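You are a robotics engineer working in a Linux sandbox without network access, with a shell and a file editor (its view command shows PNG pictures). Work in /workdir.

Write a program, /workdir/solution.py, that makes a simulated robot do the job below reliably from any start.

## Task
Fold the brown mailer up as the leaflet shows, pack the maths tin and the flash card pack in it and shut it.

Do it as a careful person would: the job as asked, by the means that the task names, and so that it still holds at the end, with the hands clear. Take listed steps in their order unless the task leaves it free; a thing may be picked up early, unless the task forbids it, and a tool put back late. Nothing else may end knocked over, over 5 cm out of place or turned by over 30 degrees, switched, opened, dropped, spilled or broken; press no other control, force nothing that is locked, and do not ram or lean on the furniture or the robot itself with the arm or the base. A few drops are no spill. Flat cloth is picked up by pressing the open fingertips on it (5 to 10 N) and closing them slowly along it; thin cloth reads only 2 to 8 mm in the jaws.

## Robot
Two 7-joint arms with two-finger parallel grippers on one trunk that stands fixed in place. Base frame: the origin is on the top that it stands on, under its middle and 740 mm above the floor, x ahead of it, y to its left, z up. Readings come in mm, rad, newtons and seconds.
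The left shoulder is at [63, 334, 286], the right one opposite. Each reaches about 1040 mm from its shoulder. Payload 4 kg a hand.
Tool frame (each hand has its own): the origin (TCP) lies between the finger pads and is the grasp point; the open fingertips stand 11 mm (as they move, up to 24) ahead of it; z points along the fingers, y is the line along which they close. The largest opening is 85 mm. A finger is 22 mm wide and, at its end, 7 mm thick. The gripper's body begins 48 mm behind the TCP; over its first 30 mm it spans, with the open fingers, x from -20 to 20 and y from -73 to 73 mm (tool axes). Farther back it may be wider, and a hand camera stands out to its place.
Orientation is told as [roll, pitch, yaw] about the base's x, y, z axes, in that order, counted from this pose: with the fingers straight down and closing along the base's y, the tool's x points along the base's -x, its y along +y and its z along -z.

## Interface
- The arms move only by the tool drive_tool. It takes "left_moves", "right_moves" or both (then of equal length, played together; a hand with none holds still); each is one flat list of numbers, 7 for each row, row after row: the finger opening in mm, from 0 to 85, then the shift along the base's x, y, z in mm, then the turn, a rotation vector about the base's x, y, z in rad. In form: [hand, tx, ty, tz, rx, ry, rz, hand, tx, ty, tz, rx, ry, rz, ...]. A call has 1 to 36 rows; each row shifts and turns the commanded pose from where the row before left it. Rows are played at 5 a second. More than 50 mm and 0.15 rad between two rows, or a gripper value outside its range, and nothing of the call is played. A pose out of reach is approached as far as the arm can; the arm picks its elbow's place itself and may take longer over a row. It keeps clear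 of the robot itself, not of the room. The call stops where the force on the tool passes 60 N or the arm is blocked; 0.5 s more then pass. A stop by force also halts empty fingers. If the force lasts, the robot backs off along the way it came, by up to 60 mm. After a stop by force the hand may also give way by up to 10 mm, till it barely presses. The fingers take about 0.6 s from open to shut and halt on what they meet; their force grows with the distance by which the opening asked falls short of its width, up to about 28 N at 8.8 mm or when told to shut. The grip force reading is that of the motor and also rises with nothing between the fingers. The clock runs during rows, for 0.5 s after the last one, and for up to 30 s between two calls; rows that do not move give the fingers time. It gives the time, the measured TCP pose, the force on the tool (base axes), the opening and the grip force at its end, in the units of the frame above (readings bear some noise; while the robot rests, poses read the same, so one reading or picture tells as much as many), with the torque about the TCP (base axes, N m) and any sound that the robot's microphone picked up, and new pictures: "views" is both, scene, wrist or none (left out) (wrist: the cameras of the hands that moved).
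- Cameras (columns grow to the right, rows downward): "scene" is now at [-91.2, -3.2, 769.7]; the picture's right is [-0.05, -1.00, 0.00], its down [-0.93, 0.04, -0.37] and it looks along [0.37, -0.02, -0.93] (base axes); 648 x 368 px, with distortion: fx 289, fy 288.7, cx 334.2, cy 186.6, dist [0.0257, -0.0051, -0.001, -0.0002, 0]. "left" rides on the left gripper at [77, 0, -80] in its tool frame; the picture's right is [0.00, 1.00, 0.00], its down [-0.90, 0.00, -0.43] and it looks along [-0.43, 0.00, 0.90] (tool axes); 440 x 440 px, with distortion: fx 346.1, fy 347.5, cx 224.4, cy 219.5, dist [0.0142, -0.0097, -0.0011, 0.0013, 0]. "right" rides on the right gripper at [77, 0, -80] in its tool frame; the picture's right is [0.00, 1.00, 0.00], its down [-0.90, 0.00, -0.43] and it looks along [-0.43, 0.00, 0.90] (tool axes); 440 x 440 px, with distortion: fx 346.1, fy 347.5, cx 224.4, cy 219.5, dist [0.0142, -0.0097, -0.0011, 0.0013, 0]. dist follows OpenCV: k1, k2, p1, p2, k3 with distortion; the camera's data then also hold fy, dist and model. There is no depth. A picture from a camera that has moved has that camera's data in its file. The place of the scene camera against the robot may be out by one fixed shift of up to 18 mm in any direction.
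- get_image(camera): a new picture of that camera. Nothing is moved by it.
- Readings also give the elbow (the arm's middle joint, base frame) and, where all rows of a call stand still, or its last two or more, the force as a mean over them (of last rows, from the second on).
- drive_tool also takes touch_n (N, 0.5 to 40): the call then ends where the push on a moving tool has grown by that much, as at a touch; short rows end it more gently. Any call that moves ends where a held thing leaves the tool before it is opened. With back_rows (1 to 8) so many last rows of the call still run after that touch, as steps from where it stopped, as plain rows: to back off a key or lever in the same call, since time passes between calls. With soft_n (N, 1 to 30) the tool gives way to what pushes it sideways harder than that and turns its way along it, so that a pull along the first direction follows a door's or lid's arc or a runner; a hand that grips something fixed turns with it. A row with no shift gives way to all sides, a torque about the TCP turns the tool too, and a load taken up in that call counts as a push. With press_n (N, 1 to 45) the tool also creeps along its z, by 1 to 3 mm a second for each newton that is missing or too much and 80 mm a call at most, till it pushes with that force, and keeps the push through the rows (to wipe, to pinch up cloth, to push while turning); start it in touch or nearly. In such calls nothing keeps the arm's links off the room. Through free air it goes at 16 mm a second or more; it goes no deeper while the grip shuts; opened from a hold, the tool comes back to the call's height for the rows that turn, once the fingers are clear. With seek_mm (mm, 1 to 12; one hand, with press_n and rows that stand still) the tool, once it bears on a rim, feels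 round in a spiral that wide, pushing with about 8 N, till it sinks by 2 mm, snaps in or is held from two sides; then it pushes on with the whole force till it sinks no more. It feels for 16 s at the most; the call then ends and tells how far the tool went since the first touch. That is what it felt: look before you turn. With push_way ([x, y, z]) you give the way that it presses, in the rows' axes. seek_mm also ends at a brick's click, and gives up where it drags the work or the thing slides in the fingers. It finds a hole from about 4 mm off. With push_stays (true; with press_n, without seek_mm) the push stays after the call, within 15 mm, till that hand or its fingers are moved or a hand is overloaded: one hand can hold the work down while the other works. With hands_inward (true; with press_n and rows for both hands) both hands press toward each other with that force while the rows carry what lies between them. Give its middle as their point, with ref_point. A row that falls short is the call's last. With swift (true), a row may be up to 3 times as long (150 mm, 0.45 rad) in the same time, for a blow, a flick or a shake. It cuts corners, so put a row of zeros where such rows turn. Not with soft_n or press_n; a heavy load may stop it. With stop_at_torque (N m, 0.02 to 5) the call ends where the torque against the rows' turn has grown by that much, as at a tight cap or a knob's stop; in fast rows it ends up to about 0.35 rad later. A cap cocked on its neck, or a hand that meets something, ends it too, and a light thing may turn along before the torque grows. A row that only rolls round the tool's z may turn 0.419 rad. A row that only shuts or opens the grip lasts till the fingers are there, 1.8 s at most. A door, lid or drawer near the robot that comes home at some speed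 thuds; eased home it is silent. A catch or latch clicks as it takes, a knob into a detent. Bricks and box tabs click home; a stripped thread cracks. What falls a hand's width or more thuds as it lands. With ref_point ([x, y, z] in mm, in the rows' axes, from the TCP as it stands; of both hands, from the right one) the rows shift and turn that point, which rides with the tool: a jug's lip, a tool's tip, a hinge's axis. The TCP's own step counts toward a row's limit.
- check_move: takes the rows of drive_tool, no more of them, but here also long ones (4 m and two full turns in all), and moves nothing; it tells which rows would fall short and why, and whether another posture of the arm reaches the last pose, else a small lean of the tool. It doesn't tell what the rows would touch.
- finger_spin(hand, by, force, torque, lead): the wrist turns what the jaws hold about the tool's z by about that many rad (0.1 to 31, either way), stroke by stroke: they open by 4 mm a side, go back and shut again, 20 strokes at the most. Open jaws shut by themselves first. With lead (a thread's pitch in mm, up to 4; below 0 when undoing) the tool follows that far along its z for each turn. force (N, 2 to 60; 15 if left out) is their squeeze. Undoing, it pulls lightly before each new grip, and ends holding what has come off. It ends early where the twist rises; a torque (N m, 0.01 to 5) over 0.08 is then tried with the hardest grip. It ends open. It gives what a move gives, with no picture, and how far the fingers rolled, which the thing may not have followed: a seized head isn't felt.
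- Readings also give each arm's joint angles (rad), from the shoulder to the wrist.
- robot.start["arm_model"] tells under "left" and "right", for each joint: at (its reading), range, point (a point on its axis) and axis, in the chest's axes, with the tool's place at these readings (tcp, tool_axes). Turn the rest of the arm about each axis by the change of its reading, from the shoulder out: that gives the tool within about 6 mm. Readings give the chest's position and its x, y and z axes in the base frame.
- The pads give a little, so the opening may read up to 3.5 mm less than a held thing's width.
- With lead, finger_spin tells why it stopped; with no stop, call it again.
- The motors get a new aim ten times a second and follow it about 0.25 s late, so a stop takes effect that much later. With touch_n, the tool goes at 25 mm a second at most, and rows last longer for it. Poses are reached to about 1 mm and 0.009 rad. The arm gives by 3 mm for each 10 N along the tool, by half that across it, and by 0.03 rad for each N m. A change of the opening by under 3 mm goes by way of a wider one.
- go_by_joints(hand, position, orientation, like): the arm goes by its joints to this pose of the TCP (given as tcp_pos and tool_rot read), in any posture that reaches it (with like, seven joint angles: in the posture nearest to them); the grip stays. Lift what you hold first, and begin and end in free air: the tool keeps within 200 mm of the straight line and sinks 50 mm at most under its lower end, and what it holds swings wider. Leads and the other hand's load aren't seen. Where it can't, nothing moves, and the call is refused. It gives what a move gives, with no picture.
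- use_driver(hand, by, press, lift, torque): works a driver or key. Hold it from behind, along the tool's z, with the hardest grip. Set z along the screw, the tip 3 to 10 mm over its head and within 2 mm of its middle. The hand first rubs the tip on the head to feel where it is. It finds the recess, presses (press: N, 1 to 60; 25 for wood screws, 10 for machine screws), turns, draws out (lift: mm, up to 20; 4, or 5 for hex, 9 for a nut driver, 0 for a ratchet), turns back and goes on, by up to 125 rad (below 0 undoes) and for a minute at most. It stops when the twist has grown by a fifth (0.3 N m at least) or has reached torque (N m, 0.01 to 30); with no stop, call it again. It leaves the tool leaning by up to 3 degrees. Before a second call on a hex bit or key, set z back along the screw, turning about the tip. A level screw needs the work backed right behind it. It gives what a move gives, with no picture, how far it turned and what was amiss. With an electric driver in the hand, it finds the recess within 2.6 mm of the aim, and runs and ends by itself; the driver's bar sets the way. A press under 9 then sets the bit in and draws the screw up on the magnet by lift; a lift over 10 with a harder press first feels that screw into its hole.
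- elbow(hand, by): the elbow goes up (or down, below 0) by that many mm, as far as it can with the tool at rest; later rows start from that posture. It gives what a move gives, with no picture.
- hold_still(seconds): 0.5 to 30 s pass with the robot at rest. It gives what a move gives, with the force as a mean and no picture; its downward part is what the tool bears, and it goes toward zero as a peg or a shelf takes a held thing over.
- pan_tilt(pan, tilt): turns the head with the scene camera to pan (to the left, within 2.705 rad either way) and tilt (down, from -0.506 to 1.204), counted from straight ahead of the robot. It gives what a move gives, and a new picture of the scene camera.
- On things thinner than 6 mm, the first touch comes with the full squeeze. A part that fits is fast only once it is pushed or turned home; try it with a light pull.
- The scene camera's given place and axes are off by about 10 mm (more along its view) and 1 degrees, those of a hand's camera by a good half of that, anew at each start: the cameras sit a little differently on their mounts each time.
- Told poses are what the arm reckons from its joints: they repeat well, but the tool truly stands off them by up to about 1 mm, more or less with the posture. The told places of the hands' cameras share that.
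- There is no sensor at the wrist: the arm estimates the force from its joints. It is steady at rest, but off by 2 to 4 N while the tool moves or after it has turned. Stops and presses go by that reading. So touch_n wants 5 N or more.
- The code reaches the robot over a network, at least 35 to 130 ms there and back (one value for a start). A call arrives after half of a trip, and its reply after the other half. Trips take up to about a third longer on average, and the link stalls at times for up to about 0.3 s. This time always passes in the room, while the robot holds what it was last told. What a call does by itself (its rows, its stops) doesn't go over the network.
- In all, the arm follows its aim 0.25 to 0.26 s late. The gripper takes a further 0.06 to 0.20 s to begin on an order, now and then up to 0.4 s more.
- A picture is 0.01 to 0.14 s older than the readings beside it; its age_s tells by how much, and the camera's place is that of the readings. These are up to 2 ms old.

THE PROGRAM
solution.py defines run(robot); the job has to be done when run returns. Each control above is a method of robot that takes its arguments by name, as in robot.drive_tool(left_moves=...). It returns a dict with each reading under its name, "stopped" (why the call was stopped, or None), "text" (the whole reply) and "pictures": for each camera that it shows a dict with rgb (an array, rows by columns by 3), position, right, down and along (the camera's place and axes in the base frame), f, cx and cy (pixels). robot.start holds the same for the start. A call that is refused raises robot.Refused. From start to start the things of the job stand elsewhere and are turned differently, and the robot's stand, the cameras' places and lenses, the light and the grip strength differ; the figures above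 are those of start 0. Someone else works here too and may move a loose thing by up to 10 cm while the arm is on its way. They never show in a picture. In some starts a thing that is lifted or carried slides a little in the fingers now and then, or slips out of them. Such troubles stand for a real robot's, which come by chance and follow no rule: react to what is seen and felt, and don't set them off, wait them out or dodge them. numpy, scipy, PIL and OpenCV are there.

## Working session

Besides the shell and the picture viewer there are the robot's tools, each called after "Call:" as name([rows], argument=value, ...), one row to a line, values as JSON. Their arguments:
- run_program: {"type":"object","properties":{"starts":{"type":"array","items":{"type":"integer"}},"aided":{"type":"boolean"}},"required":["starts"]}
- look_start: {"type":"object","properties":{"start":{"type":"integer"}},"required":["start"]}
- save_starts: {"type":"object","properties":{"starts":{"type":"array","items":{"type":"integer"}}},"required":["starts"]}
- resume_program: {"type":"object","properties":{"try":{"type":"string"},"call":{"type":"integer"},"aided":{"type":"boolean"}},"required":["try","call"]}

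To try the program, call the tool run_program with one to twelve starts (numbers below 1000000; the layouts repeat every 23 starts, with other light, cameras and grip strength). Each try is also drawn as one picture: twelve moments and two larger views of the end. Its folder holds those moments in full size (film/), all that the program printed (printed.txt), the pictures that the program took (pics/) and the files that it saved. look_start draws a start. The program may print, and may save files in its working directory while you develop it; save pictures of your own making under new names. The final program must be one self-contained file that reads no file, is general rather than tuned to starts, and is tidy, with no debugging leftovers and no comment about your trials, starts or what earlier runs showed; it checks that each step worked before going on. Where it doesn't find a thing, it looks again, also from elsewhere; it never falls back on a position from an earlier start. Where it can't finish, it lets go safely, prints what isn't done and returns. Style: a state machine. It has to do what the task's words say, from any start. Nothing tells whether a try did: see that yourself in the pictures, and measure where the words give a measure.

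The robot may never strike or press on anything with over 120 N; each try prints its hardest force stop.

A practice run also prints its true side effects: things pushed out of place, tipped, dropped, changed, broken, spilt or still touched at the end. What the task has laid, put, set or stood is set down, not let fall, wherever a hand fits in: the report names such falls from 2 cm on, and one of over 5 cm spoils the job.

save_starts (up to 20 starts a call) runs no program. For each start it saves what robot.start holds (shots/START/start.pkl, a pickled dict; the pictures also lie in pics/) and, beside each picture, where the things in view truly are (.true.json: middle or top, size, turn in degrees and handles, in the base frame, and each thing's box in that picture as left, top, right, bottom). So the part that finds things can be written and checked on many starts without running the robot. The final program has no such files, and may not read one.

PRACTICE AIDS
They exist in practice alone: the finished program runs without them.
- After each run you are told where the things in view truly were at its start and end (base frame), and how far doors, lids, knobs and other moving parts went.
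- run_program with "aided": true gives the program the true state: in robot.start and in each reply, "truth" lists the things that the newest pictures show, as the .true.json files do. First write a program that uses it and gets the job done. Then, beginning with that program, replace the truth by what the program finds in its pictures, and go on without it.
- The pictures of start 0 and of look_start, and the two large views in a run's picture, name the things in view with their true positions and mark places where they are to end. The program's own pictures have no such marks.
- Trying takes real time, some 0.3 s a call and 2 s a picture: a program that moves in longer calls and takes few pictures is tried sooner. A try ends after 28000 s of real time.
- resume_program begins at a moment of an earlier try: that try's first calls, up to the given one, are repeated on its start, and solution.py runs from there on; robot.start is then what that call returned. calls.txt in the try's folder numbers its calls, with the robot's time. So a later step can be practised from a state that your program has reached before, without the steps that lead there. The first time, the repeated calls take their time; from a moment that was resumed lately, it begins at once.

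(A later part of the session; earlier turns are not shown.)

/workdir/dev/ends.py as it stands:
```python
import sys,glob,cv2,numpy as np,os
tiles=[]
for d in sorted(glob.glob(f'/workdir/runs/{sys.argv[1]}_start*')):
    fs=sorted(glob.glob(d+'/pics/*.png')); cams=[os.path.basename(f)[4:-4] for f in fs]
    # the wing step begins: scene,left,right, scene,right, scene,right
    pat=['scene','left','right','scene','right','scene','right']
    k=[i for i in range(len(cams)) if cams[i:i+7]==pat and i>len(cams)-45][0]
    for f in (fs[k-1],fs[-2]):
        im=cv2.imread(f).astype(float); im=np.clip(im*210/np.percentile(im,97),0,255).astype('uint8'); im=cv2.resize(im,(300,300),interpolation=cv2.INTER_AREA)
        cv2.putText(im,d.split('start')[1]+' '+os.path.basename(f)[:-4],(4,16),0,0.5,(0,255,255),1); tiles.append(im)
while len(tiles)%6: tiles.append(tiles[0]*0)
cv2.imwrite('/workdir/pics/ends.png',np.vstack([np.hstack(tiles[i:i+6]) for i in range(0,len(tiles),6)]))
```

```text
truly, parts that move: brown mailer front wall turns from 90 (shut) to 0 (open) degrees: 0 at the start, 0 to 90.2 on the way, 84.7 at the end; brown mailer left front ear turns from 90 (shut) to 0 (open) degrees: -0 at the start, -0 to 151.3 on the way, 89.5 at the end; brown mailer right front ear turns from 90 (shut) to 0 (open) degrees: -0 at the start, -0 to 151.8 on the way, 89.5 at the end; brown mailer left outer wall turns from 90 (shut) to 0 (open) degrees: 0 at the start, 0 to 90.4 on the way, 89.5 at the end; brown mailer left wall top turns from 90 (shut) to 0 (open) degrees: 0 at the start, 0 to 98.7 on the way, 90.4 at the end; brown mailer right inner wall turns from 90 (shut) to 0 (open) degrees: 0 at the start, 0 to 108.9 on the way, 91.2 at the end; brown mailer right outer wall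 turns from 90 (shut) to 0 (open) degrees: 0 at the start, 0 to 90.4 on the way, 89.5 at the end; brown mailer left inner wall turns from 90 (shut) to 0 (open) degrees: 0 at the start, 0 to 108.2 on the way, 89 at the end
The mailer is folded, packed and shut.

start 267: the program ran to its end; ended at 635 s after 332 calls; force stops 0; side effects: none; picture: runs/099_start267/film.png
truly, at the start (base frame, mm): brown mailer middle [205.0, 183.0, 2.0], turned 80.0 degrees; maths tin middle [174.0, -182.0, 9.0], turned -56.0 degrees; brown mailer inside top [201.0, 183.0, 3.0], turned 80.0 degrees; flash card pack middle [229.0, 561.0, 9.0], turned 25.0 degrees; brown mailer left front ear middle [277.0, 33.0, 2.0], turned to -0.0 degrees (shut 90.0, open 0.0); brown mailer front wall middle [302.0, 166.0, 2.0], turned to 0.0 degrees (shut 90.0, open 0.0); brown mailer left outer wall middle [181.0, 45.0, 2.0], turned to 0.0 degrees (shut 90.0, open 0.0); brown mailer left wall top middle [175.0, 11.0, 2.0], turned to 0.0 degrees (shut 90.0, open 0.0); brown mailer left inner wall middle [169.0, -23.0, 2.0], turned to 0.0 degrees (shut 90.0, open 0.0); brown mailer right front ear middle [324.0, 299.0, 2.0], turned to -0.0 degrees (shut 90.0, open 0.0); brown mailer left back ear middle [87.0, 67.0, 2.0], turned to 0.0 degrees (shut 90.0, open 0.0); brown mailer back wall middle [109.0, 200.0, 2.0], turned to -0.0 degrees (shut 90.0, open 0.0); brown mailer right outer wall middle [229.0, 321.0, 2.0], turned to 0.0 degrees (shut 90.0, open 0.0); brown mailer right wall top middle [235.0, 355.0, 2.0], turned to 0.0 degrees (shut 90.0, open 0.0)
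truly, at the end (base frame, mm): brown mailer middle [238.0, -2.0, 2.0], turned 54.0 degrees; brown mailer right wall top middle [299.0, 83.0, 64.0], turned to 91.4 degrees (shut 90.0, open 0.0); brown mailer right outer wall middle [301.0, 86.0, 33.0], turned to 89.5 degrees (shut 90.0, open 0.0); brown mailer right lid wing middle [290.0, 73.0, 43.0], turned to 103.2 degrees (shut 90.0, open 0.0); brown mailer right inner wall middle [297.0, 80.0, 33.0], turned to 88.0 degrees (shut 90.0, open 0.0); brown mailer right front ear middle [331.0, 60.0, 34.0], turned to 89.5 degrees (shut 90.0, open 0.0); brown mailer front wall middle [294.0, -43.0, 33.0], turned to 84.9 degrees (shut 90.0, open 0.0); brown mailer tuck flap middle [288.0, -39.0, 40.0], turned to 87.9 degrees (shut 90.0, open 0.0); brown mailer left front ear middle [208.0, -110.0, 34.0], turned to 89.5 degrees (shut 90.0, open 0.0); brown mailer left wall top middle [176.0, -87.0, 64.0], turned to 91.8 degrees (shut 90.0, open 0.0); brown mailer left lid wing middle [182.0, -76.0, 43.0], turned to 101.2 degrees (shut 90.0, open 0.0); brown mailer lid middle [235.0, 0.0, 66.0], turned to 90.6 degrees (shut 90.0, open 0.0); brown mailer left inner wall middle [178.0, -84.0, 33.0], turned to 87.5 degrees (shut 90.0, open 0.0); brown mailer left outer wall middle [174.0, -90.0, 33.0], turned to 89.5 degrees (shut 90.0, open 0.0); brown mailer back wall middle [183.0, 37.0, 33.0], turned to 88.0 degrees (shut 90.0, open 0.0)
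truly, parts that move: brown mailer left front ear turns from 90 (shut) to 0 (open) degrees: -0 at the start, -0 to 150.3 on the way, 89.5 at the end; brown mailer front wall turns from 90 (shut) to 0 (open) degrees: 0 at the start, 0 to 89.7 on the way, 84.9 at the end; brown mailer left outer wall turns from 90 (shut) to 0 (open) degrees: 0 at the start, 0 to 90.4 on the way, 89.5 at the end; brown mailer left wall top turns from 90 (shut) to 0 (open) degrees: 0 at the start, 0 to 98.8 on the way, 91.8 at the end; brown mailer left inner wall turns from 90 (shut) to 0 (open) degrees: 0 at the start, 0 to 109.3 on the way, 87.5 at the end; brown mailer right front ear turns from 90 (shut) to 0 (open) degrees: -0 at the start, -0 to 151.8 on the way, 89.5 at the end; brown mailer left back ear turns from 90 (shut) to 0 (open) degrees: 0 at the start, 0 to 146.6 on the way, 89.6 at the end; brown mailer back wall turns from 90 (shut) to 0 (open) degrees: -0 at the start, -0 to 133.1 on the way, 88 at the end
The mailer is folded, packed and shut.

start 268: the program ran to its end; ended at 669 s after 363 calls; force stops 0; side effects: none; picture: runs/099_start268/film.png
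truly, at the start (base frame, mm): brown mailer middle [234.0, 136.0, 2.0], turned 73.0 degrees; maths tin middle [150.0, -188.0, 9.0], turned 54.0 degrees; brown mailer inside top [230.0, 138.0, 3.0], turned 73.0 degrees; flash card pack middle [174.0, 518.0, 9.0], turned -172.0 degrees; brown mailer front wall middle [327.0, 108.0, 2.0], turned to 0.0 degrees (shut 90.0, open 0.0); brown mailer left front ear middle [287.0, -21.0, 2.0], turned to -0.0 degrees (shut 90.0, open 0.0); brown mailer left outer wall middle [193.0, 2.0, 2.0], turned to 0.0 degrees (shut 90.0, open 0.0); brown mailer left wall top middle [183.0, -31.0, 2.0], turned to 0.0 degrees (shut 90.0, open 0.0); brown mailer right front ear middle [366.0, 237.0, 2.0], turned to -0.0 degrees (shut 90.0, open 0.0); brown mailer left inner wall middle [173.0, -64.0, 2.0], turned to 0.0 degrees (shut 90.0, open 0.0); brown mailer right outer wall middle [275.0, 270.0, 2.0], turned to 0.0 degrees (shut 90.0, open 0.0); leaflet middle [-145.0, 540.0, 133.0], turned 93.0 degrees; brown mailer left back ear middle [102.0, 36.0, 2.0], turned to 0.0 degrees (shut 90.0, open 0.0); brown mailer back wall middle [140.0, 165.0, 2.0], turned to -0.0 degrees (shut 90.0, open 0.0); brown mailer right wall top middle [285.0, 304.0, 2.0], turned to 0.0 degrees (shut 90.0, open 0.0); brown mailer right inner wall middle [295.0, 336.0, 2.0], turned to 0.0 degrees (shut 90.0, open 0.0)
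truly, at the end (base frame, mm): brown mailer middle [232.0, 2.0, 2.0], turned 53.0 degrees; brown mailer right wall top middle [295.0, 85.0, 64.0], turned to 92.7 degrees (shut 90.0, open 0.0); brown mailer right outer wall middle [297.0, 88.0, 33.0], turned to 89.6 degrees (shut 90.0, open 0.0); brown mailer right lid wing middle [287.0, 75.0, 44.0], turned to 103.1 degrees (shut 90.0, open 0.0); brown mailer right inner wall middle [293.0, 82.0, 33.0], turned to 86.6 degrees (shut 90.0, open 0.0); brown mailer right front ear middle [327.0, 62.0, 34.0], turned to 89.5 degrees (shut 90.0, open 0.0); brown mailer tuck flap middle [282.0, -36.0, 40.0], turned to 89.4 degrees (shut 90.0, open 0.0); brown mailer front wall middle [287.0, -40.0, 33.0], turned to 85.1 degrees (shut 90.0, open 0.0); brown mailer left front ear middle [199.0, -106.0, 34.0], turned to 89.5 degrees (shut 90.0, open 0.0); brown mailer left wall top middle [168.0, -82.0, 64.0], turned to 93.5 degrees (shut 90.0, open 0.0); brown mailer lid middle [230.0, 3.0, 67.0], turned to 89.1 degrees (shut 90.0, open 0.0); brown mailer left lid wing middle [175.0, -72.0, 44.0], turned to 101.2 degrees (shut 90.0, open 0.0); brown mailer left inner wall middle [170.0, -79.0, 33.0], turned to 85.9 degrees (shut 90.0, open 0.0); brown mailer left outer wall middle [166.0, -85.0, 33.0], turned to 89.6 degrees (shut 90.0, open 0.0); brown mailer back wall middle [178.0, 42.0, 33.0], turned to 89.0 degrees (shut 90.0, open 0.0)
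truly, parts that move: brown mailer front wall turns from 90 (shut) to 0 (open) degrees: 0 at the start, 0 to 89.9 on the way, 85.1 at the end; brown mailer left front ear turns from 90 (shut) to 0 (open) degrees: -0 at the start, -0 to 153.4 on the way, 89.5 at the end; brown mailer left outer wall turns from 90 (shut) to 0 (open) degrees: 0 at the start, 0 to 90.4 on the way, 89.6 at the end; brown mailer left wall top turns from 90 (shut) to 0 (open) degrees: 0 at the start, 0 to 99.1 on the way, 93.5 at the end; brown mailer right front ear turns from 90 (shut) to 0 (open) degrees: -0 at the start, -0 to 151.7 on the way, 89.5 at the end; brown mailer left inner wall turns from 90 (shut) to 0 (open) degrees: 0 at the start, 0 to 107.4 on the way, 85.9 at the end; brown mailer right outer wall turns from 90 (shut) to 0 (open) degrees: 0 at the start, 0 to 90.3 on the way, 89.6 at the end; brown mailer left back ear turns from 90 (shut) to 0 (open) degrees: 0 at the start, -0.2 to 144.4 on the way, 89.6 at the end
Could not pack the maths tin: the maths tin is not under the hand
The mailer is folded, packed and shut.

start 269: the program ran to its end; ended at 707 s after 390 calls; force stops 0; side effects: none; picture: runs/099_start269/film.png
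truly, at the start (base frame, mm): brown mailer middle [171.0, 14.0, 2.0], turned 100.0 degrees; maths tin middle [202.0, -367.0, 9.0], turned -158.0 degrees; brown mailer inside top [167.0, 13.0, 3.0], turned 100.0 degrees; flash card pack middle [217.0, 353.0, 9.0], turned 176.0 degrees; brown mailer left front ear middle [290.0, -103.0, 2.0], turned to -0.0 degrees (shut 90.0, open 0.0); brown mailer right front ear middle [244.0, 163.0, 2.0], turned to -0.0 degrees (shut 90.0, open 0.0); brown mailer left inner wall middle [207.0, -192.0, 2.0], turned to 0.0 degrees (shut 90.0, open 0.0); brown mailer left wall top middle [201.0, -159.0, 2.0], turned to 0.0 degrees (shut 90.0, open 0.0); brown mailer left outer wall middle [195.0, -124.0, 2.0], turned to 0.0 degrees (shut 90.0, open 0.0); brown mailer front wall middle [268.0, 30.0, 2.0], turned to 0.0 degrees (shut 90.0, open 0.0)
truly, at the end (base frame, mm): brown mailer middle [219.0, 2.0, 2.0], turned 54.0 degrees; brown mailer right wall top middle [282.0, 87.0, 65.0], turned to 86.6 degrees (shut 90.0, open 0.0); brown mailer right outer wall middle [284.0, 89.0, 33.0], turned to 89.6 degrees (shut 90.0, open 0.0); brown mailer right front ear middle [314.0, 63.0, 34.0], turned to 89.5 degrees (shut 90.0, open 0.0); brown mailer right inner wall middle [280.0, 84.0, 34.0], turned to 92.7 degrees (shut 90.0, open 0.0); brown mailer right lid wing middle [274.0, 76.0, 42.0], turned to 103.2 degrees (shut 90.0, open 0.0); brown mailer front wall middle [275.0, -39.0, 33.0], turned to 84.6 degrees (shut 90.0, open 0.0); brown mailer tuck flap middle [270.0, -36.0, 38.0], turned to 89.4 degrees (shut 90.0, open 0.0); brown mailer left front ear middle [189.0, -106.0, 34.0], turned to 89.5 degrees (shut 90.0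, open 0.0); brown mailer left wall top middle [157.0, -82.0, 65.0], turned to 89.7 degrees (shut 90.0, open 0.0); brown mailer lid middle [218.0, 3.0, 65.0], turned to 89.5 degrees (shut 90.0, open 0.0); brown mailer left lid wing middle [165.0, -72.0, 42.0], turned to 101.8 degrees (shut 90.0, open 0.0); brown mailer left inner wall middle [159.0, -79.0, 34.0], turned to 89.6 degrees (shut 90.0, open 0.0); brown mailer left outer wall middle [155.0, -85.0, 33.0], turned to 89.5 degrees (shut 90.0, open 0.0); brown mailer back wall middle [166.0, 42.0, 33.0], turned to 89.9 degrees (shut 90.0, open 0.0)
truly, parts that move: brown mailer left front ear turns from 90 (shut) to 0 (open) degrees: -0 at the start, -0 to 153.1 on the way, 89.5 at the end; brown mailer right front ear turns from 90 (shut) to 0 (open) degrees: -0 at the start, -0 to 151.3 on the way, 89.5 at the end; brown mailer left inner wall turns from 90 (shut) to 0 (open) degrees: 0 at the start, 0 to 106.5 on the way, 89.6 at the end; brown mailer left wall top turns from 90 (shut) to 0 (open) degrees: 0 at the start, 0 to 99.1 on the way, 89.7 at the end; brown mailer left outer wall turns from 90 (shut) to 0 (open) degrees: 0 at the start, 0 to 90.4 on the way, 89.5 at the end; brown mailer front wall turns from 90 (shut) to 0 (open) degrees: 0 at the start, 0 to 90 on the way, 84.6 at the end; brown mailer right outer wall turns from 90 (shut) to 0 (open) degrees: 0 at the start, 0 to 90.3 on the way, 89.6 at the end; brown mailer right wall top turns from 90 (shut) to 0 (open) degrees: 0 at the start, 0 to 93.5 on the way, 86.6 at the end
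Could not pack the flash cards: stopped in row 7 (left hand): the held thing left the tool; the commanded pose is now the measured one
The mailer is folded, packed and shut.

start 270: the program ran to its end; ended at 678 s after 352 calls; force stops 0; side effects: none; picture: runs/099_start270/film.png
truly, at the start (base frame, mm): brown mailer middle [199.0, 106.0, 2.0], turned 112.0 degrees; maths tin middle [172.0, -207.0, 9.0], turned -49.0 degrees; brown mailer inside top [195.0, 105.0, 3.0], turned 112.0 degrees; flash card pack middle [20.0, 466.0, 9.0], turned 25.0 degrees; brown mailer left front ear middle [338.0, 17.0, 2.0], turned to -0.0 degrees (shut 90.0, open 0.0); brown mailer left outer wall middle [250.0, -24.0, 2.0], turned to 0.0 degrees (shut 90.0, open 0.0); brown mailer front wall middle [290.0, 142.0, 2.0], turned to 0.0 degrees (shut 90.0, open 0.0); brown mailer left wall top middle [263.0, -56.0, 2.0], turned to 0.0 degrees (shut 90.0, open 0.0); brown mailer left inner wall middle [276.0, -88.0, 2.0], turned to 0.0 degrees (shut 90.0, open 0.0); brown mailer left back ear middle [159.0, -55.0, 2.0], turned to 0.0 degrees (shut 90.0, open 0.0); brown mailer back wall middle [108.0, 70.0, 2.0], turned to -0.0 degrees (shut 90.0, open 0.0); brown mailer right front ear middle [239.0, 267.0, 2.0], turned to -0.0 degrees (shut 90.0, open 0.0); brown mailer right outer wall middle [147.0, 237.0, 2.0], turned to 0.0 degrees (shut 90.0, open 0.0)
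truly, at the end (base frame, mm): brown mailer middle [227.0, 4.0, 2.0], turned 53.0 degrees; brown mailer right wall top middle [291.0, 88.0, 64.0], turned to 93.1 degrees (shut 90.0, open 0.0); brown mailer right outer wall middle [293.0, 91.0, 33.0], turned to 89.6 degrees (shut 90.0, open 0.0); brown mailer right lid wing middle [282.0, 78.0, 44.0], turned to 103.2 degrees (shut 90.0, open 0.0); brown mailer right front ear middle [322.0, 65.0, 34.0], turned to 89.5 degrees (shut 90.0, open 0.0); brown mailer right inner wall middle [288.0, 85.0, 33.0], turned to 86.3 degrees (shut 90.0, open 0.0); brown mailer tuck flap middle [277.0, -33.0, 40.0], turned to 88.8 degrees (shut 90.0, open 0.0); brown mailer front wall middle [282.0, -37.0, 33.0], turned to 85.2 degrees (shut 90.0, open 0.0); brown mailer left front ear middle [195.0, -103.0, 34.0], turned to 89.5 degrees (shut 90.0, open 0.0); brown mailer left wall top middle [164.0, -80.0, 64.0], turned to 93.8 degrees (shut 90.0, open 0.0); brown mailer lid middle [225.0, 6.0, 67.0], turned to 89.7 degrees (shut 90.0, open 0.0); brown mailer left lid wing middle [171.0, -69.0, 44.0], turned to 101.5 degrees (shut 90.0, open 0.0); brown mailer left inner wall middle [166.0, -76.0, 33.0], turned to 85.6 degrees (shut 90.0, open 0.0); brown mailer left outer wall middle [162.0, -82.0, 33.0], turned to 89.6 degrees (shut 90.0, open 0.0); brown mailer back wall middle [173.0, 45.0, 33.0], turned to 88.5 degrees (shut 90.0, open 0.0)
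truly, parts that move: brown mailer left front ear turns from 90 (shut) to 0 (open) degrees: -0 at the start, -0 to 150.6 on the way, 89.5 at the end; brown mailer left outer wall turns from 90 (shut) to 0 (open) degrees: 0 at the start, 0 to 90.4 on the way, 89.6 at the end; brown mailer front wall turns from 90 (shut) to 0 (open) degrees: 0 at the start, 0 to 90.3 on the way, 85.2 at the end; brown mailer left wall top turns from 90 (shut) to 0 (open) degrees: 0 at the start, 0 to 99.1 on the way, 93.8 at the end; brown mailer left inner wall turns from 90 (shut) to 0 (open) degrees: 0 at the start, 0 to 104.5 on the way, 85.6 at the end; brown mailer left back ear turns from 90 (shut) to 0 (open) degrees: 0 at the start, -0.6 to 144.6 on the way, 89.6 at the end; brown mailer back wall turns from 90 (shut) to 0 (open) degrees: -0 at the start, -0 to 134.6 on the way, 88.5 at the end; brown mailer right front ear turns from 90 (shut) to 0 (open) degrees: -0 at the start, -0 to 151.5 on the way, 89.5 at the end
The mailer is folded, packed and shut.

start 271: the program ran to its end; ended at 687 s after 370 calls; force stops 0; side effects: none; picture: runs/099_start271/film.png
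truly, at the start (base frame, mm): brown mailer middle [162.0, 145.0, 2.0], turned 101.0 degrees; maths tin middle [93.0, -162.0, 9.0], turned 15.0 degrees; brown mailer inside top [159.0, 144.0, 3.0], turned 101.0 degrees; flash card pack middle [203.0, 611.0, 9.0], turned -95.0 degrees; brown mailer left front ear middle [282.0, 30.0, 2.0], turned to -0.0 degrees (shut 90.0, open 0.0); brown mailer left wall top middle [195.0, -27.0, 2.0], turned to 0.0 degrees (shut 90.0, open 0.0); brown mailer left inner wall middle [201.0, -61.0, 2.0], turned to 0.0 degrees (shut 90.0, open 0.0); brown mailer left outer wall middle [188.0, 7.0, 2.0], turned to 0.0 degrees (shut 90.0, open 0.0); brown mailer front wall middle [259.0, 163.0, 2.0], turned to 0.0 degrees (shut 90.0, open 0.0); brown mailer left back ear middle [92.0, -5.0, 2.0], turned to 0.0 degrees (shut 90.0, open 0.0); leaflet middle [-151.0, 559.0, 133.0], turned 101.0 degrees
truly, at the end (base frame, mm): brown mailer middle [228.0, 0.0, 2.0], turned 54.0 degrees; brown mailer right wall top middle [290.0, 85.0, 64.0], turned to 91.8 degrees (shut 90.0, open 0.0); brown mailer right outer wall middle [292.0, 87.0, 33.0], turned to 89.5 degrees (shut 90.0, open 0.0); brown mailer right front ear middle [322.0, 61.0, 34.0], turned to 89.5 degrees (shut 90.0, open 0.0); brown mailer right lid wing middle [281.0, 74.0, 43.0], turned to 103.2 degrees (shut 90.0, open 0.0); brown mailer right inner wall middle [288.0, 82.0, 33.0], turned to 87.5 degrees (shut 90.0, open 0.0); brown mailer tuck flap middle [278.0, -37.0, 40.0], turned to 88.3 degrees (shut 90.0, open 0.0); brown mailer front wall middle [283.0, -41.0, 33.0], turned to 85.0 degrees (shut 90.0, open 0.0); brown mailer left front ear middle [197.0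, -108.0, 34.0], turned to 89.5 degrees (shut 90.0, open 0.0); brown mailer left wall top middle [165.0, -85.0, 64.0], turned to 92.7 degrees (shut 90.0, open 0.0); brown mailer lid middle [225.0, 2.0, 66.0], turned to 90.1 degrees (shut 90.0, open 0.0); brown mailer left lid wing middle [172.0, -74.0, 43.0], turned to 101.1 degrees (shut 90.0, open 0.0); brown mailer left inner wall middle [168.0, -82.0, 33.0], turned to 86.6 degrees (shut 90.0, open 0.0); brown mailer left outer wall middle [163.0, -88.0, 33.0], turned to 89.5 degrees (shut 90.0, open 0.0); brown mailer back wall middle [173.0, 40.0, 33.0], turned to 88.2 degrees (shut 90.0, open 0.0)
truly, parts that move: brown mailer left front ear turns from 90 (shut) to 0 (open) degrees: -0 at the start, -0 to 152 on the way, 89.5 at the end; brown mailer left wall top turns from 90 (shut) to 0 (open) degrees: 0 at the start, 0 to 99.2 on the way, 92.7 at the end; brown mailer left inner wall turns from 90 (shut) to 0 (open) degrees: 0 at the start, 0 to 109.4 on the way, 86.6 at the end; brown mailer left outer wall turns from 90 (shut) to 0 (open) degrees: 0 at the start, -0.1 to 90.4 on the way, 89.5 at the end; brown mailer front wall turns from 90 (shut) to 0 (open) degrees: 0 at the start, 0 to 89.9 on the way, 85 at the end; brown mailer left back ear turns from 90 (shut) to 0 (open) degrees: 0 at the start, -0.3 to 144.4 on the way, 89.6 at the end; brown mailer right front ear turns from 90 (shut) to 0 (open) degrees: -0 at the start, -0 to 151.1 on the way, 89.5 at the end; brown mailer right outer wall turns from 90 (shut) to 0 (open) degrees: 0 at the start, 0 to 90.3 on the way, 89.5 at the end
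Could not pack the flash cards: the flash card pack is not under the hand
The mailer is folded, packed and shut.

start 272: the program ran to its end; ended at 636 s after 334 calls; force stops 0; side effects: none; picture: runs/099_start272/film.png
truly, at the start (base frame, mm): brown mailer middle [191.0, 99.0, 2.0], turned 113.0 degrees; maths tin middle [40.0, -178.0, 9.0], turned -178.0 degrees; brown mailer inside top [187.0, 97.0, 3.0], turned 113.0 degrees; flash card pack middle [227.0, 430.0, 9.0], turned 7.0 degrees; brown mailer left front ear middle [333.0, 13.0, 2.0], turned to -0.0 degrees (shut 90.0, open 0.0); brown mailer front wall middle [281.0, 138.0, 2.0], turned to 0.0 degrees (shut 90.0, open 0.0); brown mailer left outer wall middle [247.0, -30.0, 2.0], turned to 0.0 degrees (shut 90.0, open 0.0); brown mailer left wall top middle [260.0, -62.0, 2.0], turned to 0.0 degrees (shut 90.0, open 0.0); brown mailer left inner wall middle [274.0, -93.0, 2.0], turned to 0.0 degrees (shut 90.0, open 0.0); brown mailer left back ear middle [156.0, -63.0, 2.0], turned to 0.0 degrees (shut 90.0, open 0.0); brown mailer right front ear middle [226.0, 261.0, 2.0], turned to -0.0 degrees (shut 90.0, open 0.0); brown mailer back wall middle [101.0, 60.0, 2.0], turned to -0.0 degrees (shut 90.0, open 0.0); brown mailer right outer wall middle [135.0, 227.0, 2.0], turned to 0.0 degrees (shut 90.0, open 0.0)
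truly, at the end (base frame, mm): brown mailer middle [238.0, -1.0, 2.0], turned 54.0 degrees; brown mailer right wall top middle [301.0, 83.0, 64.0], turned to 92.3 degrees (shut 90.0, open 0.0); brown mailer right outer wall middle [303.0, 86.0, 33.0], turned to 89.5 degrees (shut 90.0, open 0.0); brown mailer right inner wall middle [298.0, 80.0, 33.0], turned to 87.0 degrees (shut 90.0, open 0.0); brown mailer right lid wing middle [291.0, 73.0, 43.0], turned to 103.1 degrees (shut 90.0, open 0.0); brown mailer right front ear middle [332.0, 60.0, 34.0], turned to 89.5 degrees (shut 90.0, open 0.0); brown mailer front wall middle [294.0, -43.0, 33.0], turned to 85.0 degrees (shut 90.0, open 0.0); brown mailer tuck flap middle [288.0, -39.0, 39.0], turned to 87.7 degrees (shut 90.0, open 0.0); brown mailer left front ear middle [207.0, -109.0, 34.0], turned to 89.5 degrees (shut 90.0, open 0.0); brown mailer left wall top middle [176.0, -86.0, 64.0], turned to 92.8 degrees (shut 90.0, open 0.0); brown mailer left lid wing middle [182.0, -75.0, 43.0], turned to 101.1 degrees (shut 90.0, open 0.0); brown mailer lid middle [235.0, 1.0, 66.0], turned to 90.8 degrees (shut 90.0, open 0.0); brown mailer left inner wall middle [178.0, -83.0, 33.0], turned to 86.5 degrees (shut 90.0, open 0.0); brown mailer left outer wall middle [174.0, -89.0, 33.0], turned to 89.5 degrees (shut 90.0, open 0.0); brown mailer back wall middle [184.0, 39.0, 33.0], turned to 88.0 degrees (shut 90.0, open 0.0)
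truly, parts that move: brown mailer left front ear turns from 90 (shut) to 0 (open) degrees: -0 at the start, -0 to 151.4 on the way, 89.5 at the end; brown mailer front wall turns from 90 (shut) to 0 (open) degrees: 0 at the start, 0 to 90.2 on the way, 85 at the end; brown mailer left outer wall turns from 90 (shut) to 0 (open) degrees: 0 at the start, 0 to 90.4 on the way, 89.5 at the end; brown mailer left wall top turns from 90 (shut) to 0 (open) degrees: 0 at the start, 0 to 99.2 on the way, 92.8 at the end; brown mailer left inner wall turns from 90 (shut) to 0 (open) degrees: 0 at the start, 0 to 108.7 on the way, 86.5 at the end; brown mailer left back ear turns from 90 (shut) to 0 (open) degrees: 0 at the start, -0.6 to 142.9 on the way, 89.6 at the end; brown mailer right front ear turns from 90 (shut) to 0 (open) degrees: -0 at the start, -0 to 150.9 on the way, 89.5 at the end; brown mailer back wall turns from 90 (shut) to 0 (open) degrees: -0 at the start, -0 to 134.6 on the way, 88 at the end
The mailer is folded, packed and shut.

start 273: the program ran to its end; ended at 643 s after 330 calls; force stops 0; side effects: none; picture: runs/099_start273/film.png
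truly, at the start (base frame, mm): brown mailer middle [219.0, -6.0, 2.0], turned 114.0 degrees; maths tin middle [195.0, -356.0, 9.0], turned -128.0 degrees; brown mailer inside top [215.0, -8.0, 3.0], turned 114.0 degrees; flash card pack middle [234.0, 364.0, 9.0], turned 91.0 degrees; brown mailer right front ear middle [252.0, 156.0, 2.0], turned to -0.0 degrees (shut 90.0, open 0.0); brown mailer front wall middle [308.0, 33.0, 2.0], turned to 0.0 degrees (shut 90.0, open 0.0); brown mailer left inner wall middle [304.0, -198.0, 2.0], turned to 0.0 degrees (shut 90.0, open 0.0); brown mailer left front ear middle [362.0, -90.0, 2.0], turned to -0.0 degrees (shut 90.0, open 0.0); brown mailer left wall top middle [290.0, -166.0, 2.0], turned to 0.0 degrees (shut 90.0, open 0.0); brown mailer left outer wall middle [276.0, -134.0, 2.0], turned to 0.0 degrees (shut 90.0, open 0.0); brown mailer right outer wall middle [162.0, 121.0, 2.0], turned to 0.0 degrees (shut 90.0, open 0.0); brown mailer right wall top middle [148.0, 153.0, 2.0], turned to 0.0 degrees (shut 90.0, open 0.0); brown mailer right inner wall middle [134.0, 185.0, 2.0], turned to 0.0 degrees (shut 90.0, open 0.0); brown mailer left back ear middle [185.0, -169.0, 2.0], turned to 0.0 degrees (shut 90.0, open 0.0)
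truly, at the end (base frame, mm): brown mailer middle [227.0, 2.0, 2.0], turned 54.0 degrees; brown mailer right wall top middle [289.0, 87.0, 64.0], turned to 92.1 degrees (shut 90.0, open 0.0); brown mailer right outer wall middle [291.0, 90.0, 33.0], turned to 89.6 degrees (shut 90.0, open 0.0); brown mailer right front ear middle [321.0, 64.0, 34.0], turned to 89.5 degrees (shut 90.0, open 0.0); brown mailer right inner wall middle [287.0, 84.0, 33.0], turned to 87.3 degrees (shut 90.0, open 0.0); brown mailer right lid wing middle [281.0, 77.0, 43.0], turned to 103.2 degrees (shut 90.0, open 0.0); brown mailer tuck flap middle [278.0, -35.0, 40.0], turned to 88.9 degrees (shut 90.0, open 0.0); brown mailer front wall middle [283.0, -38.0, 33.0], turned to 85.0 degrees (shut 90.0, open 0.0); brown mailer left front ear middle [197.0, -106.0, 34.0], turned to 89.5 degrees (shut 90.0, open 0.0); brown mailer left wall top middle [165.0, -83.0, 64.0], turned to 92.5 degrees (shut 90.0, open 0.0); brown mailer lid middle [225.0, 4.0, 66.0], turned to 89.7 degrees (shut 90.0, open 0.0); brown mailer left lid wing middle [172.0, -72.0, 43.0], turned to 101.9 degrees (shut 90.0, open 0.0); brown mailer left inner wall middle [167.0, -79.0, 33.0], turned to 86.8 degrees (shut 90.0, open 0.0); brown mailer left outer wall middle [163.0, -85.0, 33.0], turned to 89.6 degrees (shut 90.0, open 0.0); brown mailer back wall middle [173.0, 42.0, 33.0], turned to 88.9 degrees (shut 90.0, open 0.0)
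truly, parts that move: brown mailer right front ear turns from 90 (shut) to 0 (open) degrees: -0 at the start, -0 to 151.4 on the way, 89.5 at the end; brown mailer front wall turns from 90 (shut) to 0 (open) degrees: 0 at the start, 0 to 89.9 on the way, 85 at the end; brown mailer left inner wall turns from 90 (shut) to 0 (open) degrees: 0 at the start, 0 to 108 on the way, 86.8 at the end; brown mailer left front ear turns from 90 (shut) to 0 (open) degrees: -0 at the start, -0 to 151.5 on the way, 89.5 at the end; brown mailer left wall top turns from 90 (shut) to 0 (open) degrees: 0 at the start, 0 to 99.5 on the way, 92.5 at the end; brown mailer left outer wall turns from 90 (shut) to 0 (open) degrees: 0 at the start, 0 to 90.4 on the way, 89.6 at the end; brown mailer right outer wall turns from 90 (shut) to 0 (open) degrees: 0 at the start, 0 to 90.3 on the way, 89.6 at the end; brown mailer right wall top turns from 90 (shut) to 0 (open) degrees: 0 at the start, 0 to 97.2 on the way, 92.1 at the end
The mailer is folded, packed and shut.

start 274: the program ran to its end; ended at 684 s after 354 calls; force stops 0; side effects: none; picture: runs/099_start274/film.png
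truly, at the start (base frame, mm): brown mailer middle [236.0, -25.0, 2.0], turned 117.0 degrees; maths tin middle [250.0, -328.0, 9.0], turned 180.0 degrees; brown mailer inside top [232.0, -26.0, 3.0], turned 117.0 degrees; flash card pack middle [307.0, 299.0, 9.0], turned 122.0 degrees; brown mailer left front ear middle [383.0, -101.0, 2.0], turned to -0.0 degrees (shut 90.0, open 0.0); brown mailer left inner wall middle [330.0, -211.0, 2.0], turned to 0.0 degrees (shut 90.0, open 0.0); brown mailer left wall top middle [315.0, -181.0, 2.0], turned to 0.0 degrees (shut 90.0, open 0.0); brown mailer left outer wall middle [299.0, -150.0, 2.0], turned to 0.0 degrees (shut 90.0, open 0.0); brown mailer right front ear middle [262.0, 139.0, 2.0], turned to -0.0 degrees (shut 90.0, open 0.0); brown mailer front wall middle [323.0, 20.0, 2.0], turned to 0.0 degrees (shut 90.0, open 0.0); brown mailer left back ear middle [210.0, -188.0, 2.0], turned to 0.0 degrees (shut 90.0, open 0.0); brown mailer right outer wall middle [173.0, 100.0, 2.0], turned to 0.0 degrees (shut 90.0, open 0.0); brown mailer right wall top middle [157.0, 132.0, 2.0], turned to 0.0 degrees (shut 90.0, open 0.0)
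truly, at the end (base frame, mm): brown mailer middle [228.0, 4.0, 2.0], turned 54.0 degrees; brown mailer right wall top middle [290.0, 89.0, 65.0], turned to 86.3 degrees (shut 90.0, open 0.0); brown mailer right outer wall middle [292.0, 92.0, 33.0], turned to 89.6 degrees (shut 90.0, open 0.0); brown mailer right front ear middle [322.0, 66.0, 34.0], turned to 89.5 degrees (shut 90.0, open 0.0); brown mailer right inner wall middle [288.0, 86.0, 34.0], turned to 93.0 degrees (shut 90.0, open 0.0); brown mailer right lid wing middle [281.0, 79.0, 43.0], turned to 103.2 degrees (shut 90.0, open 0.0); brown mailer front wall middle [284.0, -36.0, 33.0], turned to 84.9 degrees (shut 90.0, open 0.0); brown mailer tuck flap middle [279.0, -33.0, 40.0], turned to 88.8 degrees (shut 90.0, open 0.0); brown mailer left front ear middle [199.0, -104.0, 34.0], turned to 89.5 degrees (shut 90.0, open 0.0); brown mailer left wall top middle [167.0, -81.0, 64.0], turned to 91.9 degrees (shut 90.0, open 0.0); brown mailer lid middle [226.0, 6.0, 66.0], turned to 89.7 degrees (shut 90.0, open 0.0); brown mailer left lid wing middle [174.0, -70.0, 43.0], turned to 101.2 degrees (shut 90.0, open 0.0); brown mailer left inner wall middle [169.0, -78.0, 33.0], turned to 87.4 degrees (shut 90.0, open 0.0); brown mailer left outer wall middle [165.0, -84.0, 33.0], turned to 89.5 degrees (shut 90.0, open 0.0); brown mailer back wall middle [174.0, 43.0, 33.0], turned to 88.8 degrees (shut 90.0, open 0.0)
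truly, parts that move: brown mailer left front ear turns from 90 (shut) to 0 (open) degrees: -0 at the start, -0 to 152.2 on the way, 89.5 at the end; brown mailer left inner wall turns from 90 (shut) to 0 (open) degrees: 0 at the start, 0 to 108.7 on the way, 87.4 at the end; brown mailer left wall top turns from 90 (shut) to 0 (open) degrees: 0 at the start, 0 to 99.3 on the way, 91.9 at the end; brown mailer left outer wall turns from 90 (shut) to 0 (open) degrees: 0 at the start, 0 to 90.4 on the way, 89.5 at the end; brown mailer right front ear turns from 90 (shut) to 0 (open) degrees: -0 at the start, -0 to 152.2 on the way, 89.5 at the end; brown mailer front wall turns from 90 (shut) to 0 (open) degrees: 0 at the start, 0 to 90.4 on the way, 84.9 at the end; brown mailer left back ear turns from 90 (shut) to 0 (open) degrees: 0 at the start, -0.7 to 146.8 on the way, 89.6 at the end; brown mailer right outer wall turns from 90 (shut) to 0 (open) degrees: 0 at the start, 0 to 90.3 on the way, 89.6 at the end
The mailer is folded, packed and shut.

start 275: the program ran to its end; ended at 705 s after 369 calls; force stops 0; side effects: none; picture: runs/099_start275/film.png
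truly, at the start (base frame, mm): brown mailer middle [154.0, 121.0, 2.0], turned 87.0 degrees; maths tin middle [179.0, -219.0, 9.0], turned 36.0 degrees; brown mailer inside top [150.0, 122.0, 3.0], turned 87.0 degrees; flash card pack middle [201.0, 528.0, 9.0], turned -179.0 degrees; brown mailer front wall middle [252.0, 116.0, 2.0], turned to 0.0 degrees (shut 90.0, open 0.0); brown mailer left front ear middle [244.0, -18.0, 2.0], turned to -0.0 degrees (shut 90.0, open 0.0); brown mailer right front ear middle [258.0, 251.0, 2.0], turned to -0.0 degrees (shut 90.0, open 0.0); brown mailer left outer wall middle [147.0, -18.0, 2.0], turned to 0.0 degrees (shut 90.0, open 0.0); brown mailer left wall top middle [145.0, -53.0, 2.0], turned to 0.0 degrees (shut 90.0, open 0.0); brown mailer left inner wall middle [143.0, -88.0, 2.0], turned to 0.0 degrees (shut 90.0, open 0.0); brown mailer right outer wall middle [162.0, 261.0, 2.0], turned to 0.0 degrees (shut 90.0, open 0.0); brown mailer right wall top middle [164.0, 296.0, 2.0], turned to 0.0 degrees (shut 90.0, open 0.0); leaflet middle [-134.0, 503.0, 133.0], turned 99.0 degrees; brown mailer back wall middle [56.0, 127.0, 2.0], turned to -0.0 degrees (shut 90.0, open 0.0); brown mailer left back ear middle [50.0, -8.0, 2.0], turned to 0.0 degrees (shut 90.0, open 0.0); brown mailer right inner wall middle [166.0, 330.0, 2.0], turned to 0.0 degrees (shut 90.0, open 0.0)
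truly, at the end (base frame, mm): brown mailer middle [238.0, 2.0, 2.0], turned 54.0 degrees; brown mailer right wall top middle [300.0, 88.0, 64.0], turned to 91.5 degrees (shut 90.0, open 0.0); brown mailer right outer wall middle [302.0, 90.0, 33.0], turned to 89.5 degrees (shut 90.0, open 0.0); brown mailer right lid wing middle [291.0, 77.0, 43.0], turned to 103.1 degrees (shut 90.0, open 0.0); brown mailer right inner wall middle [297.0, 84.0, 33.0], turned to 87.8 degrees (shut 90.0, open 0.0); brown mailer right front ear middle [331.0, 64.0, 34.0], turned to 89.5 degrees (shut 90.0, open 0.0); brown mailer tuck flap middle [289.0, -35.0, 40.0], turned to 88.8 degrees (shut 90.0, open 0.0); brown mailer front wall middle [294.0, -38.0, 33.0], turned to 84.9 degrees (shut 90.0, open 0.0); brown mailer left front ear middle [208.0, -106.0, 34.0], turned to 89.5 degrees (shut 90.0, open 0.0); brown mailer left wall top middle [176.0, -83.0, 64.0], turned to 91.9 degrees (shut 90.0, open 0.0); brown mailer lid middle [236.0, 4.0, 66.0], turned to 89.7 degrees (shut 90.0, open 0.0); brown mailer left lid wing middle [183.0, -72.0, 43.0], turned to 101.2 degrees (shut 90.0, open 0.0); brown mailer left inner wall middle [178.0, -80.0, 33.0], turned to 87.4 degrees (shut 90.0, open 0.0); brown mailer left outer wall middle [174.0, -85.0, 33.0], turned to 89.5 degrees (shut 90.0, open 0.0); brown mailer back wall middle [183.0, 42.0, 33.0], turned to 88.8 degrees (shut 90.0, open 0.0)
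truly, parts that move: brown mailer front wall turns from 90 (shut) to 0 (open) degrees: 0 at the start, 0 to 90 on the way, 84.9 at the end; brown mailer left front ear turns from 90 (shut) to 0 (open) degrees: -0 at the start, -0 to 151.4 on the way, 89.5 at the end; brown mailer right front ear turns from 90 (shut) to 0 (open) degrees: -0 at the start, -0 to 152.8 on the way, 89.5 at the end; brown mailer left outer wall turns from 90 (shut) to 0 (open) degrees: 0 at the start, -0.1 to 90.4 on the way, 89.5 at the end; brown mailer left wall top turns from 90 (shut) to 0 (open) degrees: 0 at the start, 0 to 99.2 on the way, 91.9 at the end; brown mailer left inner wall turns from 90 (shut) to 0 (open) degrees: 0 at the start, 0 to 108.8 on the way, 87.4 at the end; brown mailer right outer wall turns from 90 (shut) to 0 (open) degrees: 0 at the start, 0 to 90.4 on the way, 89.5 at the end; brown mailer right wall top turns from 90 (shut) to 0 (open) degrees: 0 at the start, 0 to 96.3 on the way, 91.5 at the end
Could not pack the flash cards: stopped in row 10 (left hand): the held thing left the tool; the commanded pose is now the measured one
The mailer is folded, packed and shut.
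```

```bash
cd /workdir; cmp solution.py dev/final_v4.py && echo same; python3 dev/ends.py 099; ls -la pics/ends.png; wc solution.py
```

```text
same
-rw-r--r-- 1 agent agent 3093851 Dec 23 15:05 pics/ends.png
 1514  8614 73525 solution.py
```

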